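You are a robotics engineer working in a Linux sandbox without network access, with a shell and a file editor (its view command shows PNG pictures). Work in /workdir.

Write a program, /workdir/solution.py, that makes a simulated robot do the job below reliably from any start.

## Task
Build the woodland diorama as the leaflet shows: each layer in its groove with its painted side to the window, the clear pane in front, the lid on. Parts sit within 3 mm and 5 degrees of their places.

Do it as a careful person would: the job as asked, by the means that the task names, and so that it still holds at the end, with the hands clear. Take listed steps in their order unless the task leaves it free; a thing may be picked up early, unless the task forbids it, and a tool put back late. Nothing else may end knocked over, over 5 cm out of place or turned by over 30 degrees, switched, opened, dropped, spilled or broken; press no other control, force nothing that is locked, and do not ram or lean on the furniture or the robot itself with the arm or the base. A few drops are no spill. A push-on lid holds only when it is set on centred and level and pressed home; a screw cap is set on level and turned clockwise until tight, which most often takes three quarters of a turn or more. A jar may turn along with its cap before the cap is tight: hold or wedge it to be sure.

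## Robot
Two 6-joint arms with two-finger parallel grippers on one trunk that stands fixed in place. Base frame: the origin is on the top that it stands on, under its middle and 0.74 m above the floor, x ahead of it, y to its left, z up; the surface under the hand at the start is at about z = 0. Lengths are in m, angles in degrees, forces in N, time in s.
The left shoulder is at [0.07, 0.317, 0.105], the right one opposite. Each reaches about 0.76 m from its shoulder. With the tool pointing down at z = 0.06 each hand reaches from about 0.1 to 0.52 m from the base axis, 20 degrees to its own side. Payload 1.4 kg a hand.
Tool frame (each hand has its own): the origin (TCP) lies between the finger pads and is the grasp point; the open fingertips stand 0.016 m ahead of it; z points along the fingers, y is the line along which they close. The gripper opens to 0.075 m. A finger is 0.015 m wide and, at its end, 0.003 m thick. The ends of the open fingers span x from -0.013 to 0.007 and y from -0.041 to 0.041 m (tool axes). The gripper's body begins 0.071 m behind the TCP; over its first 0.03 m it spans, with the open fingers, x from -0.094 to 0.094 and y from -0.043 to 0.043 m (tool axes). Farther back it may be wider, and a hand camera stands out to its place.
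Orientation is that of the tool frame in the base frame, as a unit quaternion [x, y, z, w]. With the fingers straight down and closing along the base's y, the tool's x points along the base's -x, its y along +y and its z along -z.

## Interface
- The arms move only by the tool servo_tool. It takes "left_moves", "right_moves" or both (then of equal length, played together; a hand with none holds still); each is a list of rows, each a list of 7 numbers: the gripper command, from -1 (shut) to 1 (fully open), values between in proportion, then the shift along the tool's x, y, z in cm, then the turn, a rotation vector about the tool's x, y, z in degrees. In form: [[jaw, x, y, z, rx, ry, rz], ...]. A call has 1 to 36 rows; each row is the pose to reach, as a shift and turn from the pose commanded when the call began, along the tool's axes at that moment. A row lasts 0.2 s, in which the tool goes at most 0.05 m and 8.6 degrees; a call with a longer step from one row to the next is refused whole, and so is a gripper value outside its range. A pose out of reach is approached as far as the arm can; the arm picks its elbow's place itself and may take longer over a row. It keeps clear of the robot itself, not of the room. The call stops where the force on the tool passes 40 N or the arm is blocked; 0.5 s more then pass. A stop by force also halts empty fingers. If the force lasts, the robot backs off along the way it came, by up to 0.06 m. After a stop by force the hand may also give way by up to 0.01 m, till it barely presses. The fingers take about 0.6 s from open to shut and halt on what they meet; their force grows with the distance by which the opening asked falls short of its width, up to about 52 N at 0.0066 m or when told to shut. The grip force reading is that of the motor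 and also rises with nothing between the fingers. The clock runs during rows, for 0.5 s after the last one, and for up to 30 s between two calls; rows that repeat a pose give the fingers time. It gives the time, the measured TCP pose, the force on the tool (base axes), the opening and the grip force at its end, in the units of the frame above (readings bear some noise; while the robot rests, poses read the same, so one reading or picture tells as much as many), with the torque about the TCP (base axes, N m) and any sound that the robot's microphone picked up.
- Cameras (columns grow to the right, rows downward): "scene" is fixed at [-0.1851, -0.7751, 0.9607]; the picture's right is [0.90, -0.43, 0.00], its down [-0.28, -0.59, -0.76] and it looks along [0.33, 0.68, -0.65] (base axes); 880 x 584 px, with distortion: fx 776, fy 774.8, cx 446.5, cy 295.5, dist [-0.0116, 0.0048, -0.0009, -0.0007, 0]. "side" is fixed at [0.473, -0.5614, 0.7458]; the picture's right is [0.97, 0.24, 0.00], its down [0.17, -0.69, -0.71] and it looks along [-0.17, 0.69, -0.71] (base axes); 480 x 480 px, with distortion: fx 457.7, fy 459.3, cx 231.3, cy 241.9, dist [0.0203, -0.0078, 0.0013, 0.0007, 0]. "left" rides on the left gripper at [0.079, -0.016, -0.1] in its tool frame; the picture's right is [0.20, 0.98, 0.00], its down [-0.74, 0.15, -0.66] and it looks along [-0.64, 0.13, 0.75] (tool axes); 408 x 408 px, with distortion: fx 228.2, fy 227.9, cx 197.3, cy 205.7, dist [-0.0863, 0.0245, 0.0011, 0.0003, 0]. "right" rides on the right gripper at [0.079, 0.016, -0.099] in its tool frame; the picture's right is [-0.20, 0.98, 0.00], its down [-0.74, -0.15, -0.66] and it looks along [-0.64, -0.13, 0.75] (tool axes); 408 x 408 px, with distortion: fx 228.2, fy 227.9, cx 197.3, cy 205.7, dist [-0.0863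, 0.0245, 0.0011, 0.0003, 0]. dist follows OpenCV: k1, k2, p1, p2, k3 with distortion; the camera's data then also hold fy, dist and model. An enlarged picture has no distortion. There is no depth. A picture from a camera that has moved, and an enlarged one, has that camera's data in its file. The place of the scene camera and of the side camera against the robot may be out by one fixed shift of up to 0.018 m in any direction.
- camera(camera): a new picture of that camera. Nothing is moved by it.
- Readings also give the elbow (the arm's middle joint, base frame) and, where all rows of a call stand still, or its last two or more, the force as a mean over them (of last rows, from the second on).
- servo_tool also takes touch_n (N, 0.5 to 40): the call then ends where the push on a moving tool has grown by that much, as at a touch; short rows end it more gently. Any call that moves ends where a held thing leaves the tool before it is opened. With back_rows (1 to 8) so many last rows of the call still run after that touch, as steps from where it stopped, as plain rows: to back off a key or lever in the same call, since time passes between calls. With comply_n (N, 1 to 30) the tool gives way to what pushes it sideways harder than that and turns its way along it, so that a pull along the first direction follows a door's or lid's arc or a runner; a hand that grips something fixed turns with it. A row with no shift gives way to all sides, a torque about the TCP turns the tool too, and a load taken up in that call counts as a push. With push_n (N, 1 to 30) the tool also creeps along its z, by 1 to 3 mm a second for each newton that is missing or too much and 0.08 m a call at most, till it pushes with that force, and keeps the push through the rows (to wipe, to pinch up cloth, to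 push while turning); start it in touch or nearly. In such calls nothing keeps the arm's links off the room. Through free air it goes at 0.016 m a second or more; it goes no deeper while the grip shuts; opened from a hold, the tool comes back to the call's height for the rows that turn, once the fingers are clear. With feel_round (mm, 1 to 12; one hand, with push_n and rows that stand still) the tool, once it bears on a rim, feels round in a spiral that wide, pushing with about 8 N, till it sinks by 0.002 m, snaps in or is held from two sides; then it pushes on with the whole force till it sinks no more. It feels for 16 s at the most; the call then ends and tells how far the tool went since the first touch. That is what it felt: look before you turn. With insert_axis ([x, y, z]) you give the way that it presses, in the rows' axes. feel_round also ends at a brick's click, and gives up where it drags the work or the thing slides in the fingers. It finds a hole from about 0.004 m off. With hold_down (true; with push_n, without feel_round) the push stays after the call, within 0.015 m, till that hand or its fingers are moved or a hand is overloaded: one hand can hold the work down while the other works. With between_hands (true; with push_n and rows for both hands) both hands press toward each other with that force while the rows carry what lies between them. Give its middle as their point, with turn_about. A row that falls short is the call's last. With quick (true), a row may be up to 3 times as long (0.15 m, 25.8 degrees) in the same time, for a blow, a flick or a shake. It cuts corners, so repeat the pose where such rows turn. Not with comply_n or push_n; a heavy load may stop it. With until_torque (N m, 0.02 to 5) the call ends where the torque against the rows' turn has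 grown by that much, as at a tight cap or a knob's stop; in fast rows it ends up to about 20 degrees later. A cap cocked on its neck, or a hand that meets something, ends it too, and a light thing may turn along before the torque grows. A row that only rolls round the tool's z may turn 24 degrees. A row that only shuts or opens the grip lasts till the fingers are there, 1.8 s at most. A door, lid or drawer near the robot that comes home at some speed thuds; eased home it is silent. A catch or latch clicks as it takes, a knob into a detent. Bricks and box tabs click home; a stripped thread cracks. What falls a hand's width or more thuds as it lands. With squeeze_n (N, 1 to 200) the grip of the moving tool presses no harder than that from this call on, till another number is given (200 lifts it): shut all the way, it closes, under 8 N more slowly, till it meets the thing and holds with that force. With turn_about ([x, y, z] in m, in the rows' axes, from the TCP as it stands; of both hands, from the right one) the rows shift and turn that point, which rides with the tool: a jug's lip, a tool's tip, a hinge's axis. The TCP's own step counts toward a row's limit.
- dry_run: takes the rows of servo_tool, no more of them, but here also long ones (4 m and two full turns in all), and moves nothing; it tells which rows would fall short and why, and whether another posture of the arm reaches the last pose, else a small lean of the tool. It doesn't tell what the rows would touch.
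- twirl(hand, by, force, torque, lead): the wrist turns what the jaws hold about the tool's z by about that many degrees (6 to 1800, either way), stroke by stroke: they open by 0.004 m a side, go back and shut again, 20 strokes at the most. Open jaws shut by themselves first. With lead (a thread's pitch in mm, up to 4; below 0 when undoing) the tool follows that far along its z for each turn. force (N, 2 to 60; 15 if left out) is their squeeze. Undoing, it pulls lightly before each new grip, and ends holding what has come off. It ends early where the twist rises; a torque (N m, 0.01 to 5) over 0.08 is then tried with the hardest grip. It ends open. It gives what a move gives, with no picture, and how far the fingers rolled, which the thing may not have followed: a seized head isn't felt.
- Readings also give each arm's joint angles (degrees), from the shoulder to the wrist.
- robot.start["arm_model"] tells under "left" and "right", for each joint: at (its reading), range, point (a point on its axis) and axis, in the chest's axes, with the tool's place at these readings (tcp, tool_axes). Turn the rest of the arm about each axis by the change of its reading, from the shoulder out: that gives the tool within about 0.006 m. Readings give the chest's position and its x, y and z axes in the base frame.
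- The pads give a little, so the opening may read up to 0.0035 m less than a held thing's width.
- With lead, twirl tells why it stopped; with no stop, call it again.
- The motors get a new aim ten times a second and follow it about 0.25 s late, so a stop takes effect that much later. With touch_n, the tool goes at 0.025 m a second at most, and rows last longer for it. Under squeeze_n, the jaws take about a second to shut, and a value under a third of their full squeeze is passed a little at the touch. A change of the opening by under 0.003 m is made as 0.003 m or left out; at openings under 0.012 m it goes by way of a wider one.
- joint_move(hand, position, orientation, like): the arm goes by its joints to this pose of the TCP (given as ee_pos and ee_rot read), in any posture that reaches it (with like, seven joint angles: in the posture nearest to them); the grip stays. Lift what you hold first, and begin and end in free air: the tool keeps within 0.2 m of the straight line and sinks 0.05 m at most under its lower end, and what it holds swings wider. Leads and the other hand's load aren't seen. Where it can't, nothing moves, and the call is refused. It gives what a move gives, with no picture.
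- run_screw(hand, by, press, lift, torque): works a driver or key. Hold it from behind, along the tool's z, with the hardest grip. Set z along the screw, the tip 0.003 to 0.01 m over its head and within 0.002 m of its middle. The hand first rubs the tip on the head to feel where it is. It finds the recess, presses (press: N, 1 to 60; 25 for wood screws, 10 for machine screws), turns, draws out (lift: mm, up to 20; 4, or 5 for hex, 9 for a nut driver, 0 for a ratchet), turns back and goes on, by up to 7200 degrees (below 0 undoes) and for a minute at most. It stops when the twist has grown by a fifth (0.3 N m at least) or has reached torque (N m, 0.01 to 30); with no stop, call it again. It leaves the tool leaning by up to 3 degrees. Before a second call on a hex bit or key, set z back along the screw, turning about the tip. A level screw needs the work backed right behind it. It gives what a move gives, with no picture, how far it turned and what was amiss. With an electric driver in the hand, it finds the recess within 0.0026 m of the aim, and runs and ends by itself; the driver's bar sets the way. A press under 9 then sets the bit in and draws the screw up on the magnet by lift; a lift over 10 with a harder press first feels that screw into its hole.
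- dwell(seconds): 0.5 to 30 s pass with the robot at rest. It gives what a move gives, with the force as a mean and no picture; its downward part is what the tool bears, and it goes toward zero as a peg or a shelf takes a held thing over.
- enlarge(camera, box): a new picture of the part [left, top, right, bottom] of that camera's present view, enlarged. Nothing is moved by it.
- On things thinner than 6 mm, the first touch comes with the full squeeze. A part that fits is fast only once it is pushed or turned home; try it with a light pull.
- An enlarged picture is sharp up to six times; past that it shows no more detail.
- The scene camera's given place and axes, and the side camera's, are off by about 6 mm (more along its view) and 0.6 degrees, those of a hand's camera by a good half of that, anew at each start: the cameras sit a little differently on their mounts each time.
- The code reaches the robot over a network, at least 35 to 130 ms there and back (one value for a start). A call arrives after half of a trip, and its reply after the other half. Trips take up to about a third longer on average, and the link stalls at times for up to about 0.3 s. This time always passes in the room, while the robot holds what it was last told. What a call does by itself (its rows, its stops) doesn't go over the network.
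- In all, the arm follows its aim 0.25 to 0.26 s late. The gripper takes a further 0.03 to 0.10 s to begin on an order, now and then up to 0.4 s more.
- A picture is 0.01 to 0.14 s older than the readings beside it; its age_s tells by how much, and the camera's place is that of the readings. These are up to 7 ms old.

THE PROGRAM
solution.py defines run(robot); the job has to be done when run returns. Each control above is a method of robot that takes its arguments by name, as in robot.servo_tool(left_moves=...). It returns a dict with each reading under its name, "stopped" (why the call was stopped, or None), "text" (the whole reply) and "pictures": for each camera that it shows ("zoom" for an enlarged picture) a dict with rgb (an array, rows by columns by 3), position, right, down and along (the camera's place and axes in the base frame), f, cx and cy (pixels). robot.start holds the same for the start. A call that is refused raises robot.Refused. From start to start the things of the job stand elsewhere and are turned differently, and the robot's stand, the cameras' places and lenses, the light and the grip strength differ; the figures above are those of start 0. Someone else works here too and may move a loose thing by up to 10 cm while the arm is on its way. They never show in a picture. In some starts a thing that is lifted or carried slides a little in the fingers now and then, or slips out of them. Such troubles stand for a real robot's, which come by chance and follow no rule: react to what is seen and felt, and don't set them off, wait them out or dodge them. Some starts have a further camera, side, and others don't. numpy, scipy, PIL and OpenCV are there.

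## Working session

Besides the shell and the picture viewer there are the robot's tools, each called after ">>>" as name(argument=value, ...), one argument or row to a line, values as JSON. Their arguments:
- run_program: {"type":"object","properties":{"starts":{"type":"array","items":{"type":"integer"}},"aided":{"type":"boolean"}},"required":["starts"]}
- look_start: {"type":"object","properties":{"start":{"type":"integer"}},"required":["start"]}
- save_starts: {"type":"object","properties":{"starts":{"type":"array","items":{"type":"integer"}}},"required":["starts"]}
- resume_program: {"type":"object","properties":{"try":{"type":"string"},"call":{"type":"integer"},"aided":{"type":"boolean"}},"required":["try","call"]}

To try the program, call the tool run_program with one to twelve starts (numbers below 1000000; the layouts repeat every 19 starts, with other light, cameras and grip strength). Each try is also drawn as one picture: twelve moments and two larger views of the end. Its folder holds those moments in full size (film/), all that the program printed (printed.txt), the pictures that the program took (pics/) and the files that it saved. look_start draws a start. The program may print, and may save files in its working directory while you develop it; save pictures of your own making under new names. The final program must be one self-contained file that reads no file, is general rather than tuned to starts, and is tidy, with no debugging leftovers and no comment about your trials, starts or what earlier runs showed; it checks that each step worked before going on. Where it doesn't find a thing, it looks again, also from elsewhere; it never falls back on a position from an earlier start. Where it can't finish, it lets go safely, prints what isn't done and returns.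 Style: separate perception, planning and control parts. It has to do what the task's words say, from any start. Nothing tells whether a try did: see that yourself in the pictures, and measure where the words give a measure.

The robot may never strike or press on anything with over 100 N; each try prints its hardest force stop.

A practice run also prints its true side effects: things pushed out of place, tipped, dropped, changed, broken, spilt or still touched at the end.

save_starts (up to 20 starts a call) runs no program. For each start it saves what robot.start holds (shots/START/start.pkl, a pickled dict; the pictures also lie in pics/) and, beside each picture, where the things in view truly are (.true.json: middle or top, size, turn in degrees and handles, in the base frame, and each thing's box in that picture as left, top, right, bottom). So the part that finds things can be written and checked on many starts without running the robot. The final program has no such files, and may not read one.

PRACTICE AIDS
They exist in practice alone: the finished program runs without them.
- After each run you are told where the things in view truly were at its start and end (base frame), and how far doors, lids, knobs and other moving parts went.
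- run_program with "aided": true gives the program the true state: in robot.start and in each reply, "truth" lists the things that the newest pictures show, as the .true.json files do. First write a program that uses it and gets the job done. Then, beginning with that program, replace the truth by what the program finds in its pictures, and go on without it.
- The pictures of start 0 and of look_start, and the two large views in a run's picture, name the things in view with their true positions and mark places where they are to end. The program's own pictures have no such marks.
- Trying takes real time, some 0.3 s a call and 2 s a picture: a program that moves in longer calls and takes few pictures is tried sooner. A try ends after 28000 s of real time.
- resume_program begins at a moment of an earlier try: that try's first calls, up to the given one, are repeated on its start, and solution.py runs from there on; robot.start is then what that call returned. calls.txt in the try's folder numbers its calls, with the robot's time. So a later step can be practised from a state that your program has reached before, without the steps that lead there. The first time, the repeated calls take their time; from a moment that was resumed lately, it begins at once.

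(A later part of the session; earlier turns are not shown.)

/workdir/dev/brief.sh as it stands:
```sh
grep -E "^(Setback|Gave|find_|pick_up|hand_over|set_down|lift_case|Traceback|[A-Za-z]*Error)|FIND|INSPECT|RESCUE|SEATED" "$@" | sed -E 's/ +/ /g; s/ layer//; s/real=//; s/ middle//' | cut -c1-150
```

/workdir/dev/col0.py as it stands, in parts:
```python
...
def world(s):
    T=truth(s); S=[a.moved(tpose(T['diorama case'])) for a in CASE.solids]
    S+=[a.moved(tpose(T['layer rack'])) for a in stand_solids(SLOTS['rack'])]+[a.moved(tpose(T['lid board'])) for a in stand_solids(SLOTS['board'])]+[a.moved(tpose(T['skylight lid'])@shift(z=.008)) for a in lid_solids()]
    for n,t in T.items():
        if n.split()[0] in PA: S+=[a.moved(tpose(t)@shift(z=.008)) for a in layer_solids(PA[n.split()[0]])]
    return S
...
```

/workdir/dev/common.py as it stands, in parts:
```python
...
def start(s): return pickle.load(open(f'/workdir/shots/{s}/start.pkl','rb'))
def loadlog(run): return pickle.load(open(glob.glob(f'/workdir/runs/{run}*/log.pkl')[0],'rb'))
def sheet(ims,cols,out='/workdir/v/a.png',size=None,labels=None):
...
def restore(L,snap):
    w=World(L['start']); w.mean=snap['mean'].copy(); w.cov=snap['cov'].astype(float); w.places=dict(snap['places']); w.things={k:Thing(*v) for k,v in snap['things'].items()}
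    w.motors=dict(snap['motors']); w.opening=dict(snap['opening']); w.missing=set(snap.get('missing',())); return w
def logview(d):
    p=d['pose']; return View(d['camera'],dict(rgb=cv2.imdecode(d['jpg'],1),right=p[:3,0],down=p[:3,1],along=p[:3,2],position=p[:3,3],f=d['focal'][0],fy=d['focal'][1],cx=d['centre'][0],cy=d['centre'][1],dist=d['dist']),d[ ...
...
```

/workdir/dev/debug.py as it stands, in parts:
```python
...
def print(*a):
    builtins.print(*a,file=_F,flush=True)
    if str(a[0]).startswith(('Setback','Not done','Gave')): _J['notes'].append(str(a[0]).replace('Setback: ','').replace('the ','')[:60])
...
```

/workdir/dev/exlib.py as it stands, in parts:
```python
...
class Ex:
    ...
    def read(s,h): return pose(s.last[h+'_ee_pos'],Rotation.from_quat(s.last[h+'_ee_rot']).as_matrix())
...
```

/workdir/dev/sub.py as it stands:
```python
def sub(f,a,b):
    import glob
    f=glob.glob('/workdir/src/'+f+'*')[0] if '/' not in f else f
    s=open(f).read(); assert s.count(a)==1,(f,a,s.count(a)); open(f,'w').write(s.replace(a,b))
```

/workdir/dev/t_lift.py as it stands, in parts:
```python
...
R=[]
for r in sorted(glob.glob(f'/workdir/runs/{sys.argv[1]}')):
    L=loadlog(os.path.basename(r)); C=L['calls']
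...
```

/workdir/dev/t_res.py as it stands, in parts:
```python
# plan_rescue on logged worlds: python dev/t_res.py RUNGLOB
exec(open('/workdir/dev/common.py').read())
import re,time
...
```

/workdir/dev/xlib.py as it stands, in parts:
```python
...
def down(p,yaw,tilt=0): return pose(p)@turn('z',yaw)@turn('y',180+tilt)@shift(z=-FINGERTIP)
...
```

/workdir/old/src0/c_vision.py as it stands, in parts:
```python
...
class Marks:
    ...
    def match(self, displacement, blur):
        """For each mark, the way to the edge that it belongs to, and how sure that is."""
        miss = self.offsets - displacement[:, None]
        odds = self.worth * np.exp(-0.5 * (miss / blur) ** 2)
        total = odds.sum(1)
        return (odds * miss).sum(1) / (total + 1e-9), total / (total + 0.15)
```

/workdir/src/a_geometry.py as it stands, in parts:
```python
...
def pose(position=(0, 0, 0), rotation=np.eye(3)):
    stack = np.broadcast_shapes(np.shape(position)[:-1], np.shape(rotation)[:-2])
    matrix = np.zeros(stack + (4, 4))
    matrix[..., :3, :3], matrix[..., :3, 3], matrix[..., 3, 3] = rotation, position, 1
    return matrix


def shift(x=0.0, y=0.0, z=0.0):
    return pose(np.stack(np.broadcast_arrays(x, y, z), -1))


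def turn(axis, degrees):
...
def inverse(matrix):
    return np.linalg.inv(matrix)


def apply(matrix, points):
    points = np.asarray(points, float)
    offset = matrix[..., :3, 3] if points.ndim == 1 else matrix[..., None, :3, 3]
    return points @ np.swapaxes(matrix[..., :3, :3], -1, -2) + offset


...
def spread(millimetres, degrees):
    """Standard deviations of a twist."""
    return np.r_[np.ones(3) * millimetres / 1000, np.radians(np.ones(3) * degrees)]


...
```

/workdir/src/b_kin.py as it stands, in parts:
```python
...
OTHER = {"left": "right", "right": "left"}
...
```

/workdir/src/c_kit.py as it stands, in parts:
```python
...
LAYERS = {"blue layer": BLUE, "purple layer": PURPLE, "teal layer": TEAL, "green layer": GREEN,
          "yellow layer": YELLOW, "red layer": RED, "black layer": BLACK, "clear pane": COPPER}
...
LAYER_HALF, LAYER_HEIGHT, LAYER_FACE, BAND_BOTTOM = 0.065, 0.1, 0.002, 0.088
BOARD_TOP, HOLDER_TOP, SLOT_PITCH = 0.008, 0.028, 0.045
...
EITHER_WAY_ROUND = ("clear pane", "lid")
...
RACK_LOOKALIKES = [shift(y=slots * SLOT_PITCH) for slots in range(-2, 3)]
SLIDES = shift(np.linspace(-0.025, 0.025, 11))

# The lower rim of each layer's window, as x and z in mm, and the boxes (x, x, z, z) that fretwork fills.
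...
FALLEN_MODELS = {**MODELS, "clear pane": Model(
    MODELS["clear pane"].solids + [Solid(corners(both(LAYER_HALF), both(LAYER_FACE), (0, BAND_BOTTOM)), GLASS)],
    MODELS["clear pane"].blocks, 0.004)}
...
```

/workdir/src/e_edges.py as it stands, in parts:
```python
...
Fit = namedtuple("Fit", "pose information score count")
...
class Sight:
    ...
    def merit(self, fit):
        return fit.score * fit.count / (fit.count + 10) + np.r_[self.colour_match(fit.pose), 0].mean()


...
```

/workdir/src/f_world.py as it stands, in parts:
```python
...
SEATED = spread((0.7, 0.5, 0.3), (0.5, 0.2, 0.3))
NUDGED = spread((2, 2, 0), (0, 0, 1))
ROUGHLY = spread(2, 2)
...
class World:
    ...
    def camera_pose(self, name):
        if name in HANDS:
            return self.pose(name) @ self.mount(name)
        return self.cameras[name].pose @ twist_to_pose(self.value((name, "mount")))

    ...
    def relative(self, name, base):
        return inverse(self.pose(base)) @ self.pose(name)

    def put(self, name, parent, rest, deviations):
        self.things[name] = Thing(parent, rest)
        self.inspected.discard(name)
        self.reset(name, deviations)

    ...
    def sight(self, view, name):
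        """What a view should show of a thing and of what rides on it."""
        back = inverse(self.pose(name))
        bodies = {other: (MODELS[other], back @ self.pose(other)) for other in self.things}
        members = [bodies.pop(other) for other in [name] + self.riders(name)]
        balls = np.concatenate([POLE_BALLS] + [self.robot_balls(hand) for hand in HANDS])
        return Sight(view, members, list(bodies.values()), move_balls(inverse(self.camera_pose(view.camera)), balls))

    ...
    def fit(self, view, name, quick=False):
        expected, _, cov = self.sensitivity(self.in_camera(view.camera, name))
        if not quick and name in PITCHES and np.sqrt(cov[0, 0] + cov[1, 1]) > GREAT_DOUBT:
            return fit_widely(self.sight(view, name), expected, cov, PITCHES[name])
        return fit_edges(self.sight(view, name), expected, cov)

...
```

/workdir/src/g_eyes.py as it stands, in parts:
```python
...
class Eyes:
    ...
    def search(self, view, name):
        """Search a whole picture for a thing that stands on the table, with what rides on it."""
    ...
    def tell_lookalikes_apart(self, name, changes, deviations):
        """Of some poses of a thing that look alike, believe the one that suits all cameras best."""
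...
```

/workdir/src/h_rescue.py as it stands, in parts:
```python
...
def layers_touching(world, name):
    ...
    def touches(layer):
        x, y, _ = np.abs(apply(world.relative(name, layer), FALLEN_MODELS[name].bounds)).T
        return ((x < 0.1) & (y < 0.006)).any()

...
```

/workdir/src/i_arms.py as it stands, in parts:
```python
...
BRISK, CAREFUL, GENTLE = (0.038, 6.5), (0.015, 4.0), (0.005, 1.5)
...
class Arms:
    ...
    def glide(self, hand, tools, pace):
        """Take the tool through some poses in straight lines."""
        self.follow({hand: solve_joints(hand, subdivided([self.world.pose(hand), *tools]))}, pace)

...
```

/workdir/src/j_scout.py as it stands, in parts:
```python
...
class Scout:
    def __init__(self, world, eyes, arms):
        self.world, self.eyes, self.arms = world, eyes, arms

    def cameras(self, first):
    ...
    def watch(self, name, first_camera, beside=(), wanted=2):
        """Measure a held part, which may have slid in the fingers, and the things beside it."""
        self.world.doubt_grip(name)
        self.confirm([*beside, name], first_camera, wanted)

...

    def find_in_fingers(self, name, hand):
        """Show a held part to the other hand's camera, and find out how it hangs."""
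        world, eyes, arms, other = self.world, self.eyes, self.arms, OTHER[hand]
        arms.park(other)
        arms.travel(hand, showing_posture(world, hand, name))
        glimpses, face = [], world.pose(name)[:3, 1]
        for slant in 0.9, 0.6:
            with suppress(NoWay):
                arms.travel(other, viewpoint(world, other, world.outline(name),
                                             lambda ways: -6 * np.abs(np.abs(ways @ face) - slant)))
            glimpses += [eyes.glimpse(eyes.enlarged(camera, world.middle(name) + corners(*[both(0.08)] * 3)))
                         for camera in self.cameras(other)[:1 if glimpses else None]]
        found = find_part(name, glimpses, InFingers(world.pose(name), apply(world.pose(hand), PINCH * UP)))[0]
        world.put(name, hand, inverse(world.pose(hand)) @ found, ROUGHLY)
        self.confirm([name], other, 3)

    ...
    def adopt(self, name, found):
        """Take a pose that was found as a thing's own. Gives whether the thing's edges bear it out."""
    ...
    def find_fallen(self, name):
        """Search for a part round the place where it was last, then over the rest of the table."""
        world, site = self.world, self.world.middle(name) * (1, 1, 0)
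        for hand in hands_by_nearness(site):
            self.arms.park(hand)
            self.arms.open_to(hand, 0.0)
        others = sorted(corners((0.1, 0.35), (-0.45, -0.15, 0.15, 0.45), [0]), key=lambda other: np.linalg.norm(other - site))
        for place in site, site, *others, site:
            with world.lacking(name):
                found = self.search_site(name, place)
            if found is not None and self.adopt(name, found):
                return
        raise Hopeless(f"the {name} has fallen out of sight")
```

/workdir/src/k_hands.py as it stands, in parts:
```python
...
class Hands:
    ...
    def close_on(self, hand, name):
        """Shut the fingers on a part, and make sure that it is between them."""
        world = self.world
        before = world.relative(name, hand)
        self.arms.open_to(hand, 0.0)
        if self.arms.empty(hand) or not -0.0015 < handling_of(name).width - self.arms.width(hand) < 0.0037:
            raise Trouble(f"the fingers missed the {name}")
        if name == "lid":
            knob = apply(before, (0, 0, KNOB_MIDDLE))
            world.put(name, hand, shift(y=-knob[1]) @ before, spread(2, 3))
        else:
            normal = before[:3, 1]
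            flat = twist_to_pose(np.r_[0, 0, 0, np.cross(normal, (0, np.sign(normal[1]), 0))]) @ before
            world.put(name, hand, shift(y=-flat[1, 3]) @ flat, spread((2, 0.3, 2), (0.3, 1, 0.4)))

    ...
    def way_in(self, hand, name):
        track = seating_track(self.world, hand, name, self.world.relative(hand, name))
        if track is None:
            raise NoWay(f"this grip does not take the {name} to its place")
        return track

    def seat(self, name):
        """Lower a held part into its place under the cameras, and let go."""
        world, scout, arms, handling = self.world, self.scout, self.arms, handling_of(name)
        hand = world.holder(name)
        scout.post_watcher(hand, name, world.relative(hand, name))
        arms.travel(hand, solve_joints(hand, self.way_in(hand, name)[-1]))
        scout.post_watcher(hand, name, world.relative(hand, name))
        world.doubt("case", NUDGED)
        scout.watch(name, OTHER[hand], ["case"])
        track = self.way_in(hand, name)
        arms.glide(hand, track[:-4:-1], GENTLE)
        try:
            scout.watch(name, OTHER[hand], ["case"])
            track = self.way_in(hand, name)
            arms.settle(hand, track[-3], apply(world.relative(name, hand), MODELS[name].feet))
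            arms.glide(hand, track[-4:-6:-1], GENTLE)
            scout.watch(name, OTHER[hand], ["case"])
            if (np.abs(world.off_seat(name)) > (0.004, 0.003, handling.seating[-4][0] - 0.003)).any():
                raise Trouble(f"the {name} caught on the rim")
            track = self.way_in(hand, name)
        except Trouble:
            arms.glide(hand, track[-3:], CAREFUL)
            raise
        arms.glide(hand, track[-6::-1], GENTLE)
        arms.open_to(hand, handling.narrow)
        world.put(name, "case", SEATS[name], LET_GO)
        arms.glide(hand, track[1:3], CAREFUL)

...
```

>>> run_program(
  starts=[0,1,2,3,5,6,15,17],
)

```text
start 0: the program ran to its end; ended at 597 s after 260 calls; force stops 0; side effects: none; picture: runs/040_start0/film.png
truly, at the start (base frame, m): diorama case middle [0.358, 0.141, 0.062], turned -93.0 degrees; blue sky layer middle [0.339, 0.395, 0.058], turned -103.0 degrees; purple mountain layer middle [0.207, 0.426, 0.058], turned -103.0 degrees; teal hill layer middle [0.258, -0.196, 0.058], turned -106.0 degrees; green fir layer middle [0.427, 0.374, 0.058], turned -103.0 degrees; yellow fence layer middle [0.295, 0.406, 0.058], turned -103.0 degrees; red toadstool layer middle [0.383, 0.385, 0.058], turned -103.0 degrees; black bough layer middle [0.251, 0.416, 0.058], turned -103.0 degrees; clear pane middle [0.218, -0.185, 0.058], turned -106.0 degrees; skylight lid middle [0.375, -0.229, 0.036], turned -106.0 degrees; lid board middle [0.335, -0.218, 0.014], turned -106.0 degrees; layer rack middle [0.317, 0.4, 0.014], turned -103.0 degrees; floral paper pad middle [0.63, -0.325, 0.006], turned -88.0 degrees; door lever middle [-0.111, 0.772, 0.281], turned to -0.0 degrees (shut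 0.0, open 40.0); diorama leaflet middle [0.633, 0.05, 0.133], turned -90.0 degrees
truly, at the end (base frame, m): diorama case middle [0.328, 0.182, 0.062], turned -89.0 degrees; blue sky layer middle [0.336, 0.395, 0.058], turned -104.0 degrees; purple mountain layer middle [0.379, 0.183, 0.072], turned -89.0 degrees; teal hill layer middle [0.258, -0.196, 0.058], turned -106.0 degrees; green fir layer middle [0.423, 0.374, 0.058], turned -104.0 degrees; yellow fence layer middle [0.319, 0.183, 0.072], turned -89.0 degrees; red toadstool layer middle [0.379, 0.385, 0.058], turned -104.0 degrees; black bough layer middle [0.248, 0.417, 0.058], turned -104.0 degrees; clear pane middle [0.258, 0.18, 0.072], turned -89.0 degrees; skylight lid middle [0.375, -0.229, 0.036], turned -106.0 degrees; layer rack middle [0.314, 0.401, 0.014], turned -104.0 degrees; lid board middle [0.335, -0.218, 0.014], turned -106.0 degrees; floral paper pad middle [0.63, -0.325, 0.006], turned -88.0 degrees; ledger paper pad middle [0.63, 0.56, 0.006], turned -93.0 degrees; diorama leaflet middle [0.633, 0.05, 0.133], turned -90.0 degrees
truly, parts that move: door lever turns from 0 (shut) to 40 (open) degrees: -0 at the start, -0 to -0 on the way, -0 at the end
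done=3 real=867 cpu=165 calls=260 DROP purp. | DROP yell. | DROP clea. | clear pane caught on rim.

start 1: the program ran to its end; ended at 814 s after 342 calls; force stops 0; side effects: none; picture: runs/040_start1/film.png
truly, at the start (base frame, m): diorama case middle [0.3, 0.125, 0.062], turned -66.0 degrees; blue sky layer middle [0.333, 0.415, 0.058], turned -97.0 degrees; purple mountain layer middle [0.199, 0.431, 0.058], turned -97.0 degrees; teal hill layer middle [0.269, -0.213, 0.058], turned -96.0 degrees; green fir layer middle [0.423, 0.404, 0.058], turned -97.0 degrees; yellow fence layer middle [0.289, 0.42, 0.058], turned -97.0 degrees; red toadstool layer middle [0.378, 0.409, 0.058], turned -97.0 degrees; black bough layer middle [0.244, 0.426, 0.058], turned -97.0 degrees; clear pane middle [0.228, -0.209, 0.058], turned -96.0 degrees; skylight lid middle [0.391, -0.226, 0.036], turned -96.0 degrees; lid board middle [0.349, -0.222, 0.014], turned -96.0 degrees; layer rack middle [0.311, 0.418, 0.014], turned -97.0 degrees; floral paper pad middle [0.63, -0.325, 0.006], turned -88.0 degrees; door lever middle [-0.111, 0.772, 0.281], turned to -0.0 degrees (shut 0.0, open 40.0); diorama leaflet middle [0.622, 0.05, 0.133], turned -89.0 degrees
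truly, at the end (base frame, m): diorama case middle [0.3, 0.125, 0.062], turned -66.0 degrees; blue sky layer middle [0.334, 0.415, 0.058], turned -97.0 degrees; purple mountain layer middle [0.346, 0.146, 0.072], turned -66.0 degrees; teal hill layer middle [0.328, 0.137, 0.072], turned -66.0 degrees; green fir layer middle [0.424, 0.404, 0.058], turned -97.0 degrees; yellow fence layer middle [0.29, 0.42, 0.058], turned -97.0 degrees; red toadstool layer middle [0.379, 0.41, 0.058], turned -97.0 degrees; black bough layer middle [0.248, 0.426, 0.058], turned -97.0 degrees; clear pane middle [0.228, -0.21, 0.058], turned -96.0 degrees; skylight lid middle [0.3, 0.125, 0.125], turned -67.0 degrees; layer rack middle [0.313, 0.418, 0.014], turned -97.0 degrees; lid board middle [0.349, -0.222, 0.014], turned -96.0 degrees; floral paper pad middle [0.63, -0.325, 0.006], turned -88.0 degrees; ledger paper pad middle [0.63, 0.56, 0.006], turned -93.0 degrees
truly, parts that move: door lever turns from 0 (shut) to 40 (open) degrees: -0 at the start, -0 to -0 on the way, -0 at the end
done=3 real=1112 cpu=225 calls=342 purple layer is out of reach. | DROP purp. | DROP teal. | stopped in row 6 (right hand): held thing left tool; command | DROP lid.

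start 2: the program ran to its end; ended at 760 s after 298 calls; force stops 0; side effects: none; picture: runs/040_start2/film.png
truly, at the start (base frame, m): diorama case middle [0.261, -0.261, 0.062], turned -119.0 degrees; blue sky layer middle [0.265, 0.12, 0.058], turned -87.0 degrees; purple mountain layer middle [0.13, 0.114, 0.058], turned -87.0 degrees; teal hill layer middle [0.151, -0.528, 0.058], turned -92.0 degrees; green fir layer middle [0.355, 0.125, 0.058], turned -87.0 degrees; yellow fence layer middle [0.22, 0.118, 0.058], turned -87.0 degrees; red toadstool layer middle [0.31, 0.122, 0.058], turned -87.0 degrees; black bough layer middle [0.175, 0.116, 0.058], turned -87.0 degrees; clear pane middle [0.109, -0.527, 0.058], turned -92.0 degrees; skylight lid middle [0.273, -0.533, 0.036], turned -92.0 degrees; diorama leaflet middle [0.519, -0.247, 0.133], turned -93.0 degrees; ledger paper pad middle [0.53, 0.26, 0.006], turned -93.0 degrees; layer rack middle [0.243, 0.119, 0.014], turned -87.0 degrees; lid board middle [0.231, -0.532, 0.014], turned -92.0 degrees; floral paper pad middle [0.53, -0.625, 0.006], turned -88.0 degrees
truly, at the end (base frame, m): diorama case middle [0.261, -0.261, 0.062], turned -119.0 degrees; blue sky layer middle [0.315, -0.03, 0.007], turned -104.0 degrees; purple mountain layer middle [0.13, 0.114, 0.058], turned -87.0 degrees; teal hill layer middle [0.151, -0.528, 0.058], turned -92.0 degrees; green fir layer middle [0.355, 0.125, 0.058], turned -87.0 degrees; yellow fence layer middle [0.252, -0.257, 0.072], turned -119.0 degrees; red toadstool layer middle [0.31, 0.122, 0.058], turned -87.0 degrees; black bough layer middle [0.175, 0.116, 0.058], turned -87.0 degrees; clear pane middle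 [0.2, -0.228, 0.072], turned 61.0 degrees; skylight lid middle [0.273, -0.534, 0.036], turned -92.0 degrees; diorama leaflet middle [0.524, -0.246, 0.133], turned -92.0 degrees; ledger paper pad middle [0.53, 0.26, 0.006], turned -93.0 degrees; lid board middle [0.231, -0.532, 0.014], turned -92.0 degrees; layer rack middle [0.243, 0.119, 0.014], turned -87.0 degrees; floral paper pad middle [0.53, -0.625, 0.006], turned -88.0 degrees
done=3 real=1148 cpu=257 calls=298 DROP blue. | fingers cannot get at blue layer. | fingers cannot get at blue layer. | fingers cannot get at blue layer. | fingers cannot get at blue layer. | fingers cannot get at blue layer. | Gave up | DROP yell. | DROP clea.

start 3: the program ran to its end; ended at 1076 s after 433 calls; force stops 0; side effects: none; picture: runs/040_start3/film.png
truly, at the start (base frame, m): diorama case middle [0.274, 0.119, 0.062], turned -62.0 degrees; blue sky layer middle [0.36, 0.37, 0.058], turned -86.0 degrees; purple mountain layer middle [0.226, 0.361, 0.058], turned -86.0 degrees; teal hill layer middle [0.258, -0.228, 0.058], turned -79.0 degrees; green fir layer middle [0.45, 0.376, 0.058], turned -86.0 degrees; yellow fence layer middle [0.315, 0.367, 0.058], turned -86.0 degrees; red toadstool layer middle [0.405, 0.373, 0.058], turned -86.0 degrees; black bough layer middle [0.27, 0.364, 0.058], turned -86.0 degrees; clear pane middle [0.217, -0.236, 0.058], turned -79.0 degrees; skylight lid middle [0.378, -0.205, 0.036], turned -79.0 degrees; lid board middle [0.337, -0.213, 0.014], turned -79.0 degrees; layer rack middle [0.338, 0.368, 0.014], turned -86.0 degrees; floral paper pad middle [0.63, -0.325, 0.006], turned -88.0 degrees; door lever middle [-0.111, 0.772, 0.281], turned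 to -0.0 degrees (shut 0.0, open 40.0)
truly, at the end (base frame, m): diorama case middle [0.274, 0.119, 0.062], turned -62.0 degrees; blue sky layer middle [0.354, 0.385, 0.041], turned -87.0 degrees; purple mountain layer middle [0.318, 0.143, 0.072], turned -62.0 degrees; teal hill layer middle [0.3, 0.133, 0.072], turned -62.0 degrees; green fir layer middle [0.45, 0.377, 0.058], turned -86.0 degrees; yellow fence layer middle [0.314, 0.368, 0.058], turned -86.0 degrees; red toadstool layer middle [0.405, 0.374, 0.058], turned -86.0 degrees; black bough layer middle [0.27, 0.364, 0.058], turned -86.0 degrees; clear pane middle [0.217, -0.236, 0.058], turned -79.0 degrees; skylight lid middle [0.378, -0.205, 0.036], turned -79.0 degrees; layer rack middle [0.338, 0.369, 0.014], turned -86.0 degrees; lid board middle [0.337, -0.213, 0.014], turned -79.0 degrees; diorama leaflet middle [0.618, 0.158, 0.133], turned -93.0 degrees; floral paper pad middle [0.63, -0.325, 0.006], turned -88.0 degrees; ledger paper pad middle [0.63, 0.56, 0.006], turned -93.0 degrees
truly, parts that move: door lever turns from 0 (shut) to 40 (open) degrees: -0 at the start, -0 to -0 on the way, -0 at the end
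done=3 real=1557 cpu=440 calls=433 DROP blue. | fingers did not close on blue layer alone. | fingers cannot get at blue layer. | blue layer is not where it was expected. | blue layer is not where it was expected. | fingers cannot get at blue layer. | Gave up | DROP purp. | DROP teal.

start 5: the program ran to its end; ended at 867 s after 319 calls; force stops 0; side effects: none; picture: runs/040_start5/film.png
truly, at the start (base frame, m): diorama case middle [0.275, -0.209, 0.062], turned -79.0 degrees; blue sky layer middle [0.294, 0.157, 0.058], turned -82.0 degrees; purple mountain layer middle [0.16, 0.138, 0.058], turned -82.0 degrees; teal hill layer middle [0.191, -0.445, 0.058], turned -98.0 degrees; green fir layer middle [0.383, 0.17, 0.058], turned -82.0 degrees; yellow fence layer middle [0.249, 0.151, 0.058], turned -82.0 degrees; red toadstool layer middle [0.338, 0.163, 0.058], turned -82.0 degrees; black bough layer middle [0.205, 0.145, 0.058], turned -82.0 degrees; clear pane middle [0.149, -0.439, 0.058], turned -98.0 degrees; skylight lid middle [0.311, -0.462, 0.036], turned -98.0 degrees; diorama leaflet middle [0.577, -0.165, 0.133], turned -88.0 degrees; ledger paper pad middle [0.58, 0.31, 0.006], turned -93.0 degrees; layer rack middle [0.272, 0.154, 0.014], turned -82.0 degrees; lid board middle [0.27, -0.456, 0.014], turned -98.0 degrees; floral paper pad middle [0.58, -0.575, 0.006], turned -88.0 degrees
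truly, at the end (base frame, m): diorama case middle [0.275, -0.209, 0.062], turned -79.0 degrees; blue sky layer middle [0.299, -0.029, 0.002], turned -69.0 degrees; purple mountain layer middle [0.16, 0.138, 0.058], turned -82.0 degrees; teal hill layer middle [0.191, -0.445, 0.058], turned -98.0 degrees; green fir layer middle [0.383, 0.17, 0.058], turned -82.0 degrees; yellow fence layer middle [0.249, 0.151, 0.058], turned -82.0 degrees; red toadstool layer middle [0.338, 0.163, 0.058], turned -82.0 degrees; black bough layer middle [0.227, -0.22, 0.072], turned -79.0 degrees; clear pane middle [0.149, -0.439, 0.058], turned -98.0 degrees; skylight lid middle [0.275, -0.21, 0.125], turned -79.0 degrees; lid board middle [0.27, -0.456, 0.014], turned -98.0 degrees; layer rack middle [0.272, 0.154, 0.014], turned -82.0 degrees; diorama leaflet middle [0.577, -0.165, 0.133], turned -88.0 degrees; ledger paper pad middle [0.58, 0.31, 0.006], turned -93.0 degrees; floral paper pad middle [0.58, -0.575, 0.006], turned -88.0 degrees
done=3 real=1326 cpu=366 calls=319 DROP blue. | fingers cannot get at blue layer. | fingers cannot get at blue layer. | fingers cannot get at blue layer. | fingers cannot get at blue layer. | fingers cannot get at blue layer. | Gave up | DROP blac. | DROP lid.

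start 6: the program ran to its end; ended at 635 s after 299 calls; force stops 0; side effects: none; picture: runs/040_start6/film.png
truly, at the start (base frame, m): diorama case middle [0.365, 0.133, 0.062], turned -93.0 degrees; blue sky layer middle [0.355, 0.412, 0.058], turned -103.0 degrees; purple mountain layer middle [0.224, 0.443, 0.058], turned -103.0 degrees; teal hill layer middle [0.253, -0.211, 0.058], turned -109.0 degrees; green fir layer middle [0.443, 0.391, 0.058], turned -103.0 degrees; yellow fence layer middle [0.312, 0.423, 0.058], turned -103.0 degrees; red toadstool layer middle [0.399, 0.401, 0.058], turned -103.0 degrees; black bough layer middle [0.268, 0.432, 0.058], turned -103.0 degrees; clear pane middle [0.213, -0.198, 0.058], turned -109.0 degrees; skylight lid middle [0.369, -0.25, 0.036], turned -109.0 degrees; lid board middle [0.329, -0.237, 0.014], turned -109.0 degrees; floral paper pad middle [0.63, -0.325, 0.006], turned -88.0 degrees; layer rack middle [0.334, 0.417, 0.014], turned -103.0 degrees; door lever middle [-0.111, 0.772, 0.281], turned to -0.0 degrees (shut 0.0, open 40.0)
truly, at the end (base frame, m): diorama case middle [0.365, 0.133, 0.062], turned -93.0 degrees; blue sky layer middle [0.435, 0.13, 0.072], turned -93.0 degrees; purple mountain layer middle [0.224, 0.443, 0.058], turned -103.0 degrees; teal hill layer middle [0.253, -0.211, 0.058], turned -109.0 degrees; green fir layer middle [0.443, 0.391, 0.058], turned -103.0 degrees; yellow fence layer middle [0.312, 0.422, 0.058], turned -103.0 degrees; red toadstool layer middle [0.335, 0.134, 0.072], turned 87.0 degrees; black bough layer middle [0.268, 0.432, 0.058], turned -103.0 degrees; clear pane middle [0.213, -0.198, 0.058], turned -109.0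 degrees; skylight lid middle [0.364, 0.133, 0.125], turned -94.0 degrees; layer rack middle [0.334, 0.417, 0.014], turned -103.0 degrees; lid board middle [0.329, -0.237, 0.014], turned -109.0 degrees; floral paper pad middle [0.63, -0.325, 0.006], turned -88.0 degrees; diorama leaflet middle [0.632, 0.094, 0.133], turned -90.0 degrees; ledger paper pad middle [0.63, 0.56, 0.006], turned -93.0 degrees
truly, parts that move: door lever turns from 0 (shut) to 40 (open) degrees: -0 at the start, -0 to -0 on the way, -0 at the end
done=3 real=970 cpu=201 calls=299 DROP blue. | DROP red . | stopped in row 9 (left hand): held thing left tool; commande | red layer caught on rim. | red layer caught on rim. | red layer caught on rim. | DROP lid.

start 15: the program ran to its end; ended at 988 s after 385 calls; force stops 0; side effects: none; picture: runs/040_start15/film.png
truly, at the start (base frame, m): diorama case middle [0.245, 0.119, 0.062], turned -82.0 degrees; blue sky layer middle [0.351, 0.422, 0.058], turned -90.0 degrees; purple mountain layer middle [0.216, 0.422, 0.058], turned -90.0 degrees; teal hill layer middle [0.24, -0.196, 0.058], turned -116.0 degrees; green fir layer middle [0.441, 0.422, 0.058], turned -90.0 degrees; yellow fence layer middle [0.306, 0.422, 0.058], turned -90.0 degrees; red toadstool layer middle [0.396, 0.422, 0.058], turned -90.0 degrees; black bough layer middle [0.261, 0.422, 0.058], turned -90.0 degrees; clear pane middle [0.202, -0.178, 0.058], turned -116.0 degrees; skylight lid middle [0.35, -0.249, 0.036], turned -116.0 degrees; lid board middle [0.312, -0.231, 0.014], turned -116.0 degrees; layer rack middle [0.329, 0.422, 0.014], turned -90.0 degrees; floral paper pad middle [0.63, -0.325, 0.006], turned -88.0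 degrees; door lever middle [-0.111, 0.772, 0.281], turned to -0.0 degrees (shut 0.0, open 40.0); diorama leaflet middle [0.619, 0.063, 0.133], turned -89.0 degrees
truly, at the end (base frame, m): diorama case middle [0.245, 0.119, 0.062], turned -82.0 degrees; blue sky layer middle [0.297, 0.281, 0.007], turned -74.0 degrees; purple mountain layer middle [0.216, 0.422, 0.058], turned -90.0 degrees; teal hill layer middle [0.24, -0.196, 0.058], turned -116.0 degrees; green fir layer middle [0.255, 0.121, 0.072], turned -82.0 degrees; yellow fence layer middle [0.235, 0.118, 0.072], turned -82.0 degrees; red toadstool layer middle [0.396, 0.422, 0.058], turned -90.0 degrees; black bough layer middle [0.258, 0.422, 0.058], turned -90.0 degrees; clear pane middle [0.202, -0.178, 0.058], turned -116.0 degrees; skylight lid middle [0.35, -0.249, 0.036], turned -116.0 degrees; layer rack middle [0.329, 0.422, 0.014], turned -90.0 degrees; lid board middle [0.312, -0.231, 0.014], turned -116.0 degrees; floral paper pad middle [0.63, -0.325, 0.006], turned -88.0 degrees; diorama leaflet middle [0.619, 0.063, 0.133], turned -89.0 degrees; ledger paper pad middle [0.63, 0.56, 0.006], turned -93.0 degrees
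truly, parts that move: door lever turns from 0 (shut) to 40 (open) degrees: -0 at the start, -0 to -0 on the way, -0 at the end
done=3 real=1382 cpu=334 calls=385 DROP blue. | fingers cannot get at blue layer. | fingers cannot get at blue layer. | fingers cannot get at blue layer. | blue layer is not where it was expected. | blue layer is not where it was expected. | Gave up | DROP gree. | DROP yell.

start 17: the program ran to its end; ended at 763 s after 287 calls; force stops 0; side effects: none; picture: runs/040_start17/film.png
truly, at the start (base frame, m): diorama case middle [0.235, -0.207, 0.062], turned -113.0 degrees; blue sky layer middle [0.333, 0.122, 0.058], turned -89.0 degrees; purple mountain layer middle [0.198, 0.12, 0.058], turned -89.0 degrees; teal hill layer middle [0.211, -0.445, 0.058], turned -104.0 degrees; green fir layer middle [0.423, 0.123, 0.058], turned -89.0 degrees; yellow fence layer middle [0.288, 0.121, 0.058], turned -89.0 degrees; red toadstool layer middle [0.378, 0.122, 0.058], turned -89.0 degrees; black bough layer middle [0.243, 0.12, 0.058], turned -89.0 degrees; clear pane middle [0.17, -0.435, 0.058], turned -104.0 degrees; skylight lid middle [0.329, -0.475, 0.036], turned -104.0 degrees; diorama leaflet middle [0.573, -0.164, 0.133], turned -88.0 degrees; ledger paper pad middle [0.58, 0.31, 0.006], turned -93.0 degrees; layer rack middle [0.311, 0.121, 0.014], turned -89.0 degrees; lid board middle [0.288, -0.465, 0.014], turned -104.0 degrees; floral paper pad middle [0.58, -0.575, 0.006], turned -88.0 degrees
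truly, at the end (base frame, m): diorama case middle [0.235, -0.207, 0.062], turned -113.0 degrees; blue sky layer middle [0.188, 0.286, 0.006], turned 138.0 degrees; purple mountain layer middle [0.201, 0.094, 0.058], turned -89.0 degrees; teal hill layer middle [0.211, -0.445, 0.058], turned -104.0 degrees; green fir layer middle [0.425, 0.123, 0.058], turned -89.0 degrees; yellow fence layer middle [0.226, -0.204, 0.072], turned -113.0 degrees; red toadstool layer middle [0.208, -0.194, 0.072], turned -113.0 degrees; black bough layer middle [0.243, 0.121, 0.058], turned -89.0 degrees; clear pane middle [0.17, -0.435, 0.058], turned -104.0 degrees; skylight lid middle [0.329, -0.475, 0.036], turned -104.0 degrees; lid board middle [0.288, -0.465, 0.014], turned -104.0 degrees; layer rack middle [0.313, 0.122, 0.014], turned -89.0 degrees; diorama leaflet middle [0.573, -0.164, 0.133], turned -88.0 degrees; ledger paper pad middle [0.58, 0.31, 0.006], turned -93.0 degrees; floral paper pad middle [0.58, -0.575, 0.006], turned -88.0 degrees
done=3 real=1138 cpu=255 calls=287 DROP blue. | fingers cannot get at blue layer. | fingers cannot get at blue layer. | fingers cannot get at blue layer. | fingers cannot get at blue layer. | fingers cannot get at blue layer. | Gave up | DROP yell. | DROP red .
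```

```bash
cd /workdir; sh dev/brief.sh runs/040_start6/debug.txt | cut -c1-140 | sed -n '/DROP red/,/DROP lid/p'; grep "fit#.*red" runs/040_start6/debug.txt | sed -E 's/ +/ /g; s/ layer//; s/\[.*//' | tail -32 | paste - - - -
```

```text
Setback: DROP red .
find_fallen ['red'] t=165.2 277 call=83
 FIND#0 red OnGround 4 score 0.31 [393. 404.2 57.1] y [0.97, -0.23, 0.01] z [-0.01, 0.01, 1.0]
 FIND#1 red OnGround 8 score 0.28 [392.1 402.3 57.4] y [0.97, -0.23, 0.0] z [0.0, 0.01, 1.0]
Setback: stopped in row 9 (left hand): the held thing left the tool; the commanded pose is now the measured one.
find_fallen ['red'] t=262.7 463 call=112
 FIND#2 red OnGround 4 score 0.30 [356.9 384.3 24.9] y [-0.16, -0.11, 0.98] z [-0.96, 0.25, -0.13]
 FIND#3 red OnGround 8 score 0.37 [357.2 383.5 24.7] y [-0.17, -0.1, 0.98] z [-0.96, 0.26, -0.14]
 RESCUE red 2.7 left open0.028 tip[59 -7 27] pitch0 p0 lift[ 0 0 13]
pick_up [] t=315.2 606 call=131
find_in_fingers ['red', 'left'] t=368.9 631 call=146
 FIND#4 red InFingers 5 score 0.19 [434.1 115.9 283.7] y [-0.7, -0.53, 0.48] z [0.72, -0.53, 0.46] [ -0.7 0.5 99.9 -0.7 179.8 1.4]
hand_over ['red'] t=389.4 676 call=158
Setback: the red caught on the rim.
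Setback: the red caught on the rim.
Setback: the red caught on the rim.
 SEATED red [0. 0. 0. 0. 0. 0.]
Setback: DROP lid.
 fit#250 left red 0.65 n172 c0.81/152 	 fit#252 right red 0.76 n136 c0.75/127 	 fit#254 left red 0.67 n207 c0.77/140 	 fit#256 right red 0.78 n135 c0.72/122 
 fit#258 left red 0.67 n186 c0.77/155 	 fit#260 right red 0.76 n140 c0.79/141 	 fit#262 right red 0.78 n113 c0.83/130 	 fit#263 left red 0.67 n200 c0.80/141 
 fit#265 left red 0.66 n175 c0.80/118 	 fit#267 right red 0.75 n147 c0.79/130 	 fit#269 left red 0.66 n205 c0.70/161 	 fit#271 right red 0.74 n144 c0.78/131 
 fit#273 left red 0.69 n199 c0.74/142 	 fit#275 right red 0.75 n152 c0.75/135 	 fit#277 right red 0.78 n126 c0.79/134 	 fit#278 left red 0.67 n196 c0.72/133 
 fit#280 left red 0.65 n175 c0.76/142 	 fit#282 right red 0.77 n147 c0.78/126 	 fit#284 left red 0.66 n205 c0.74/156 	 fit#286 right red 0.76 n151 c0.73/149 
 fit#288 left red 0.67 n190 c0.78/153 	 fit#290 right red 0.75 n144 c0.78/155 	 fit#292 right red 0.81 n123 c0.87/148 	 fit#293 left red 0.66 n199 c0.80/127 
 fit#295 left red 0.64 n175 c0.71/149 	 fit#297 right red 0.77 n137 c0.76/139 	 fit#299 left red 0.66 n206 c0.85/145 	 fit#301 right red 0.76 n148 c0.74/148 
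 fit#303 left red 0.69 n193 c0.79/146 	 fit#305 right red 0.77 n134 c0.70/148 	 fit#307 right red 0.79 n63 c0.91/116 	 fit#309 left red 0.65 n66 c0.68/85 
```

```bash
cd /workdir && cat > dev/t_flip.py <<'EOF'
# merits of the flipped poses in the views after each find in the fingers, and at the seat
exec(open('/workdir/dev/common.py').read())
import re
FL=[shift(z=.05)@turn('y',a)@turn('z',b)@shift(z=-.05) for b in(0,180) for a in(0,180)]
def merits(L,idx):
    out=[]
    for i in idx:
        e=L['log'][i]; v=logview(e['view']); n=e['name']; row=[]
        if e['fit'][Fit._fields.index('count')]<=50: continue
        for c in FL:
            w=restore(L,e['world']); p=w.things[n].parent; w.put(n,p,inverse(w.pose(p))@w.camera_pose(v.camera)@e['fit'][0]@c,ROUGHLY)
            f=w.fit(v,n); row.append(w.sight(v,n).merit(f))
        out.append(f'{v.camera[:2]}'+str(np.round(100*(np.array(row[1:])-row[0])).astype(int).tolist()).replace(' ',''))
    return ' '.join(out)
for d in sorted(glob.glob(f'/workdir/runs/{sys.argv[1]}')):
    lines=open(d+'/debug.txt').read().split('\n'); L=None
    for k,l in enumerate(lines):
        m=re.match(r'\s+FIND#\d+ (.*) InFingers',l)
        if not m or m[1] not in LAYERS: continue
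        L=L or pickle.load(open(d+'/log.pkl','rb')); n=m[1]
        def fits(k):
            r=[]
            for x in lines[k+1:]:
                f=re.match(r'\s+fit#(\d+) \w+ '+n,x)
                if f: r.append(int(f[1]))
                elif r and 'fit#' not in x: break
            return r
        s=next((j for j in range(k,len(lines)) if lines[j].startswith(f"seat ['{n}")),None)
        print(d[-10:].replace('_start','/'),n[:4],'FLIP' if re.search(r'1[67]\d\.\d[^\[]*\]$',l) else '',merits(L,fits(k)),'| seat',merits(L,fits(s)) if s else '',flush=True)
EOF
export OMP_NUM_THREADS=1 OPENBLAS_NUM_THREADS=1; (timeout 560 python dev/t_flip.py '035*' > /tmp/a.txt 2>&1 &) ; timeout 560 python dev/t_flip.py '040*'; cat /tmp/a.txt
```

```text
040/0 purp  le[-55,-113,-124] sc[-43,-120,-128] | seat le[-60,-128,-125] ri[-15,-89,-104] sc[-54,-119,-117]
040/0 yell  ri[-17,-84,-101] le[-4,-58,-52] sc[-20,-92,-99] | seat ri[-20,-104,-114] le[0,-75,-65]
040/1 purp  ri[-38,-87,-89] le[-46,-116,-126] sc[-38,-116,-126] | seat ri[-39,-124,-133] le[-16,-110,-83]
040/1 teal  le[-34,-89,-108] ri[-34,-117,-126] sc[-39,-103,-119] | seat ri[-53,-123,-138] le[-17,-82,-90]
40/15 gree  ri[-21,-95,-111] le[-11,-64,-52] sc[-17,-102,-112] | seat ri[-18,-113,-124] le[-5,-88,-64]
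40/15 yell  ri[-17,-72,-80] le[-1,-42,-35] sc[-25,-81,-92] | seat ri[-27,-104,-107] le[0,-69,-58]
40/17 yell  ri[-19,-80,-91] le[-17,-71,-69] sc[-18,-81,-92] | seat le[-19,-106,-105] ri[0,-69,-50]
040/2 clea FLIP le[-79,2,-80] ri[13,2,10] si[-59,-4,-59] | seat le[-42,1,-42] ri[26,2,24]
040/3 purp  ri[-45,-94,-110] le[-29,-56,-53] sc[-50,-113,-128] | seat ri[-51,-121,-130] le[-20,-112,-93]
040/3 teal  le[-29,-105,-112] ri[-27,-103,-112] sc[-35,-100,-112] | seat ri[-42,-122,-133] le[-14,-84,-101]
040/6 red  FLIP ri[-4,-75,-71] le[38,-65,-51] sc[18,-89,-83] | seat le[27,-81,-72] ri[13,-15,-27]
35/10 blue  ri[-1,-75,-77] le[-12,-73,-75] sc[-12,-110,-112] | seat ri[-7,-115,-115] le[-12,-95,-97]
35/10 gree  ri[-18,-115,-109] le[-20,-100,-109] sc[-15,-102,-106] | seat le[-17,-112,-115] ri[-2,-91,-74]
35/10 yell  le[-14,-82,-96] ri[4,4,6] | seat le[-20,-103,-106] ri[-9,-68,-68]
35/11 purp  le[-45,-113,-118] ri[-77,-144,-151] sc[-54,-104,-119] si[-8,-82,-103] | seat 
35/11 gree  le[-22,-107,-118] ri[1,-55,-47] sc[-12,-45,-48] | seat le[-12,-113,-111] ri[-1,-76,-69]
35/12 purp  ri[-50,-109,-124] le[-46,-59,-57] sc[-50,-112,-127] | seat ri[-31,-122,-123] le[-19,-103,-96]
35/12 gree  ri[-14,-80,-98] le[-15,-78,-85] si[-13,-103,-115] | seat le[-14,-102,-100] ri[7,-61,-47]
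35/12 red   ri[-35,-90,-110] le[-16,-47,-62] sc[-31,-95,-111] | seat le[-29,-98,-115] ri[-5,-56,-74]
35/12 red   ri[-26,-88,-103] le[-39,-91,-107] sc[-26,-80,-93] | seat le[-32,-103,-114] ri[-3,-66,-75]
35/13 blue  ri[-1,-104,-105] le[3,-109,-107] sc[-2,-115,-117] | seat le[-8,-115,-116] ri[-9,-104,-103]
35/14 teal  ri[-34,-99,-108] sc[-33,-85,-100] si[-29,-74,-83] | seat ri[-40,-120,-130] le[-9,-22,-55]
```

```bash
cd /workdir && python - <<'EOF'
exec(open('/workdir/dev/sub.py').read())
sub('c_','''SLIDES = shift(np.linspace(-0.025, 0.025, 11))
''','''# So does a layer that is pushed along its length, or turned upside down.
SLIDES = shift(np.linspace(-0.025, 0.025, 11))
WAYS_UP = shift(z=LAYER_HEIGHT / 2) @ turn("y", [0, 180]) @ shift(z=-LAYER_HEIGHT / 2)
''')
sub('f_','''NUDGED = spread''','''PINCHED = spread((2, 0.3, 2), (0.3, 1, 0.4))
NUDGED = spread''')
sub('k_','flat, spread((2, 0.3, 2), (0.3, 1, 0.4)))','flat, PINCHED)')
sub('j_','''        self.world, self.eyes, self.arms = world, eyes, arms
''','''        self.world, self.eyes, self.arms, self.fallen = world, eyes, arms, set()
''')
sub('j_','''    def find_in_fingers(''','''    def inspect_way_up(self, name):
        """Make sure which way up a painted layer is held, if it has ever fallen."""
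        if name in self.fallen and name not in EITHER_WAY_ROUND:
            self.eyes.tell_lookalikes_apart(name, WAYS_UP, PINCHED)

    def find_in_fingers(''')
sub('j_','''            if found is not None and self.adopt(name, found):
                return
''','''            if found is not None and self.adopt(name, found):
                return self.fallen.add(name)
''')
sub('k_','''        scout.watch(name, OTHER[hand], ["case"])
        track = self.way_in(hand, name)
        arms.glide(hand, track[:-4:-1], GENTLE)''','''        scout.watch(name, OTHER[hand], ["case"])
        scout.inspect_way_up(name)
        track = self.way_in(hand, name)
        arms.glide(hand, track[:-4:-1], GENTLE)''')
EOF
python -c "
exec(open('/workdir/dev/common.py').read()); print(WAYS_UP.shape)"
for s in 2 3 5 15 17; do echo == $s; sh dev/brief.sh runs/040_start$s/debug.txt | sed -n '/DROP blue/,/Gave/p' | grep -E "OnGround (8|12)|RESCUE|not where" | cut -c1-120 | head -5; done
cat > dev/t_c.py <<'EOF'
exec(open('/workdir/dev/common.py').read())
ims=[]
for s,k in (2,1),(3,1),(3,3),(5,1),(15,1),(17,1):
    F=pickle.load(open(f'/workdir/runs/040_start{s}/finds.pkl','rb')); ims.append(logview(F[k]['glimpses'][-3 if len(F[k]['glimpses'])<8 else -4][0]).rgb)
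sheet(ims,3,size=330,labels='2 3 3b 5 15 17'.split())
EOF
python dev/t_c.py
```

```text
(2, 4, 4)
== 2
 FIND#1 blue OnGround 8 score 0.18 [310.9 -33.6 5.3] y [-0.01, -0.06, 1.0] z [-0.97, 0.26, 0.01]
 FIND#3 blue OnGround 8 score 0.20 [309.5 -34.2 5.8] y [0.0, -0.06, 1.0] z [-0.97, 0.25, 0.02]
 FIND#5 blue OnGround 8 score 0.21 [309.3 -33.6 6. ] y [0.0, -0.06, 1.0] z [-0.97, 0.25, 0.02]
 FIND#7 blue OnGround 8 score 0.10 [487.9 180. 7.9] y [-0.01, -0.07, -1.0] z [0.07, 1.0, -0.07]
 FIND#9 blue OnGround 8 score 0.23 [308.5 -33.3 6.4] y [0.01, -0.07, 1.0] z [-0.97, 0.25, 0.03]
== 3
 FIND#1 blue OnGround 8 score 0.02 [562.5 509.4 8.7] y [0.03, -0.06, -1.0] z [1.0, -0.07, 0.03]
 FIND#2 blue OnGround 12 score 0.13 [340.9 376.3 40.1] y [0.61, 0.04, 0.79] z [0.78, 0.08, -0.62]
 FIND#3 blue OnGround 12 score 0.06 [355.1 376.2 33.4] y [0.49, 0.04, 0.87] z [-0.87, -0.04, 0.49]
 RESCUE blue 27.2 left open0.024 tip[61 0 68] pitch48 p0 lift[0 0 6]
 FIND#5 blue OnGround 8 score 0.07 [614.2 546.7 6.6] y [0.04, -0.01, 1.0] z [1.0, -0.03, -0.04]
== 5
 FIND#1 blue OnGround 8 score 0.10 [300.2 -28.2 1.2] y [0.0, 0.0, 1.0] z [-0.93, -0.36, 0.0]
 FIND#3 blue OnGround 8 score 0.11 [300. -28. 1.5] y [0.01, 0.01, 1.0] z [-0.93, -0.37, 0.01]
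 FIND#5 blue OnGround 8 score 0.12 [299.6 -28.9 1.5] y [0.0, -0.01, 1.0] z [-0.93, -0.37, 0.0]
 FIND#7 blue OnGround 8 score 0.03 [540.2 239.2 8. ] y [-0.0, -0.08, -1.0] z [0.05, 1.0, -0.08]
 FIND#9 blue OnGround 8 score 0.06 [536.7 238.2 9.3] y [0.03, -0.07, -1.0] z [0.05, 1.0, -0.07]
== 15
 FIND#1 blue OnGround 8 score 0.18 [293.3 280.4 6.1] y [0.0, -0.07, 1.0] z [-0.97, -0.25, -0.02]
 FIND#3 blue OnGround 8 score 0.06 [588.9 481.8 8.2] y [-0.02, -0.06, -1.0] z [0.06, 1.0, -0.07]
 FIND#5 blue OnGround 8 score 0.17 [294.3 279.7 6. ] y [0.0, -0.07, 1.0] z [-0.97, -0.26, -0.01]
 FIND#7 blue OnGround 8 score 0.07 [578.1 495.2 9.5] y [0.07, -0.07, -0.99] z [0.99, -0.1, 0.08]
 FIND#9 blue OnGround 8 score 0.14 [644.2 477.3 10.9] y [0.07, -0.05, -1.0] z [0.11, 0.99, -0.04]
== 17
 FIND#1 blue OnGround 8 score 0.08 [192.8 286.5 6. ] y [0.0, 0.04, 1.0] z [-0.66, -0.75, 0.03]
 RESCUE purp 2.2 left open0.0 tip[-74 0 14] pitch0 p0 lift[ 0 0 13]
 FIND#3 blue OnGround 8 score 0.13 [191.2 286.5 5.8] y [0.0, 0.04, 1.0] z [0.66, 0.75, -0.03]
 FIND#5 blue OnGround 8 score 0.12 [190.4 285.6 5.9] y [0.01, 0.04, 1.0] z [0.66, 0.75, -0.04]
 FIND#7 blue OnGround 8 score 0.17 [190.4 285.6 6.2] y [-0.0, 0.05, 1.0] z [0.66, 0.75, -0.04]
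```

View /workdir/v/a.png

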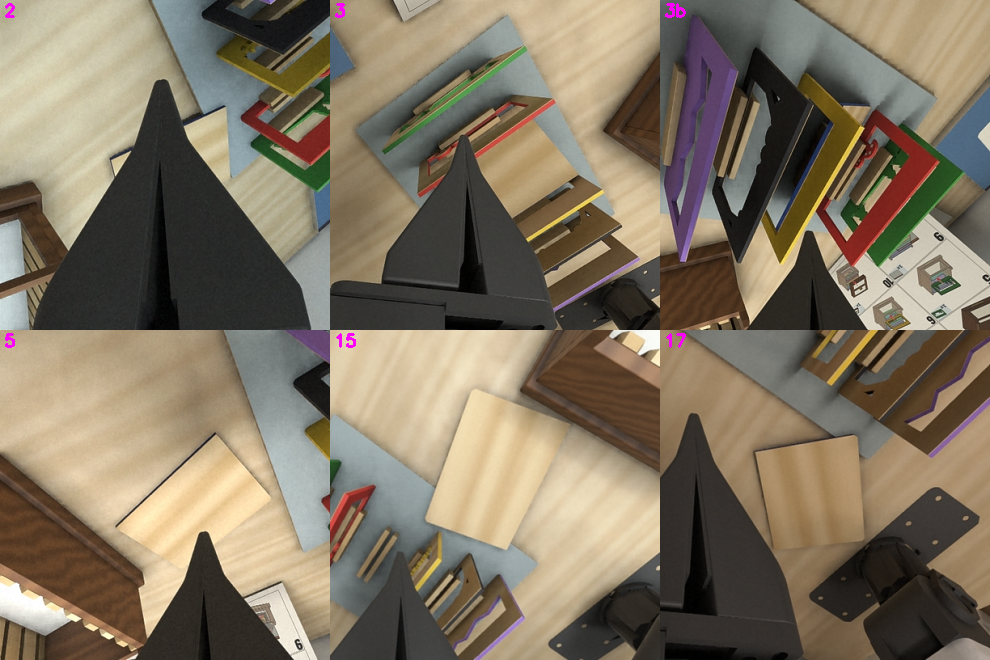

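```bash
cd /workdir && python - <<'EOF'
exec(open('/workdir/dev/common.py').read())
D=[]
for f in sorted(glob.glob('/workdir/runs/0[234]*/finds.pkl')):
    F=pickle.load(open(f,'rb')); seen=set()
    for x in F:
        if x['last'] is None and len(x['glimpses'])>=8 and x['name'] not in seen and x['name']!='case' and x['found'][1]>.075:
            seen.add(x['name']); D.append(round(100*np.linalg.norm((apply(x['found'][0],FALLEN_MODELS[x['name']].middle)-x['site'])[:2])))
print(sorted(D))
EOF
python - <<'EOF'
exec(open('/workdir/dev/sub.py').read())
sub('h_r','''        x, y, _ = np.abs(apply(world.relative(name, layer), FALLEN_MODELS[name].bounds)).T
        return ((x < 0.1) & (y < 0.006)).any()''','''        x, y, z = np.abs(apply(world.relative(name, layer), FALLEN_MODELS[name].bounds)).T
        return ((x < 0.08) & (y < 0.006) & (z > HOLDER_TOP)).any()''')
EOF
```

```text
[0, 0, 0, 0, 0, 0, 0, 1, 1, 1, 1, 1, 2, 2, 2, 2, 2, 3, 3, 3, 4, 4, 4, 4, 5, 5, 6, 6, 6, 7, 9, 9, 9, 10, 10, 10, 11, 11, 11, 12, 12, 12, 12, 13, 13, 13, 14, 16, 16, 16, 18, 19, 20, 22]
```

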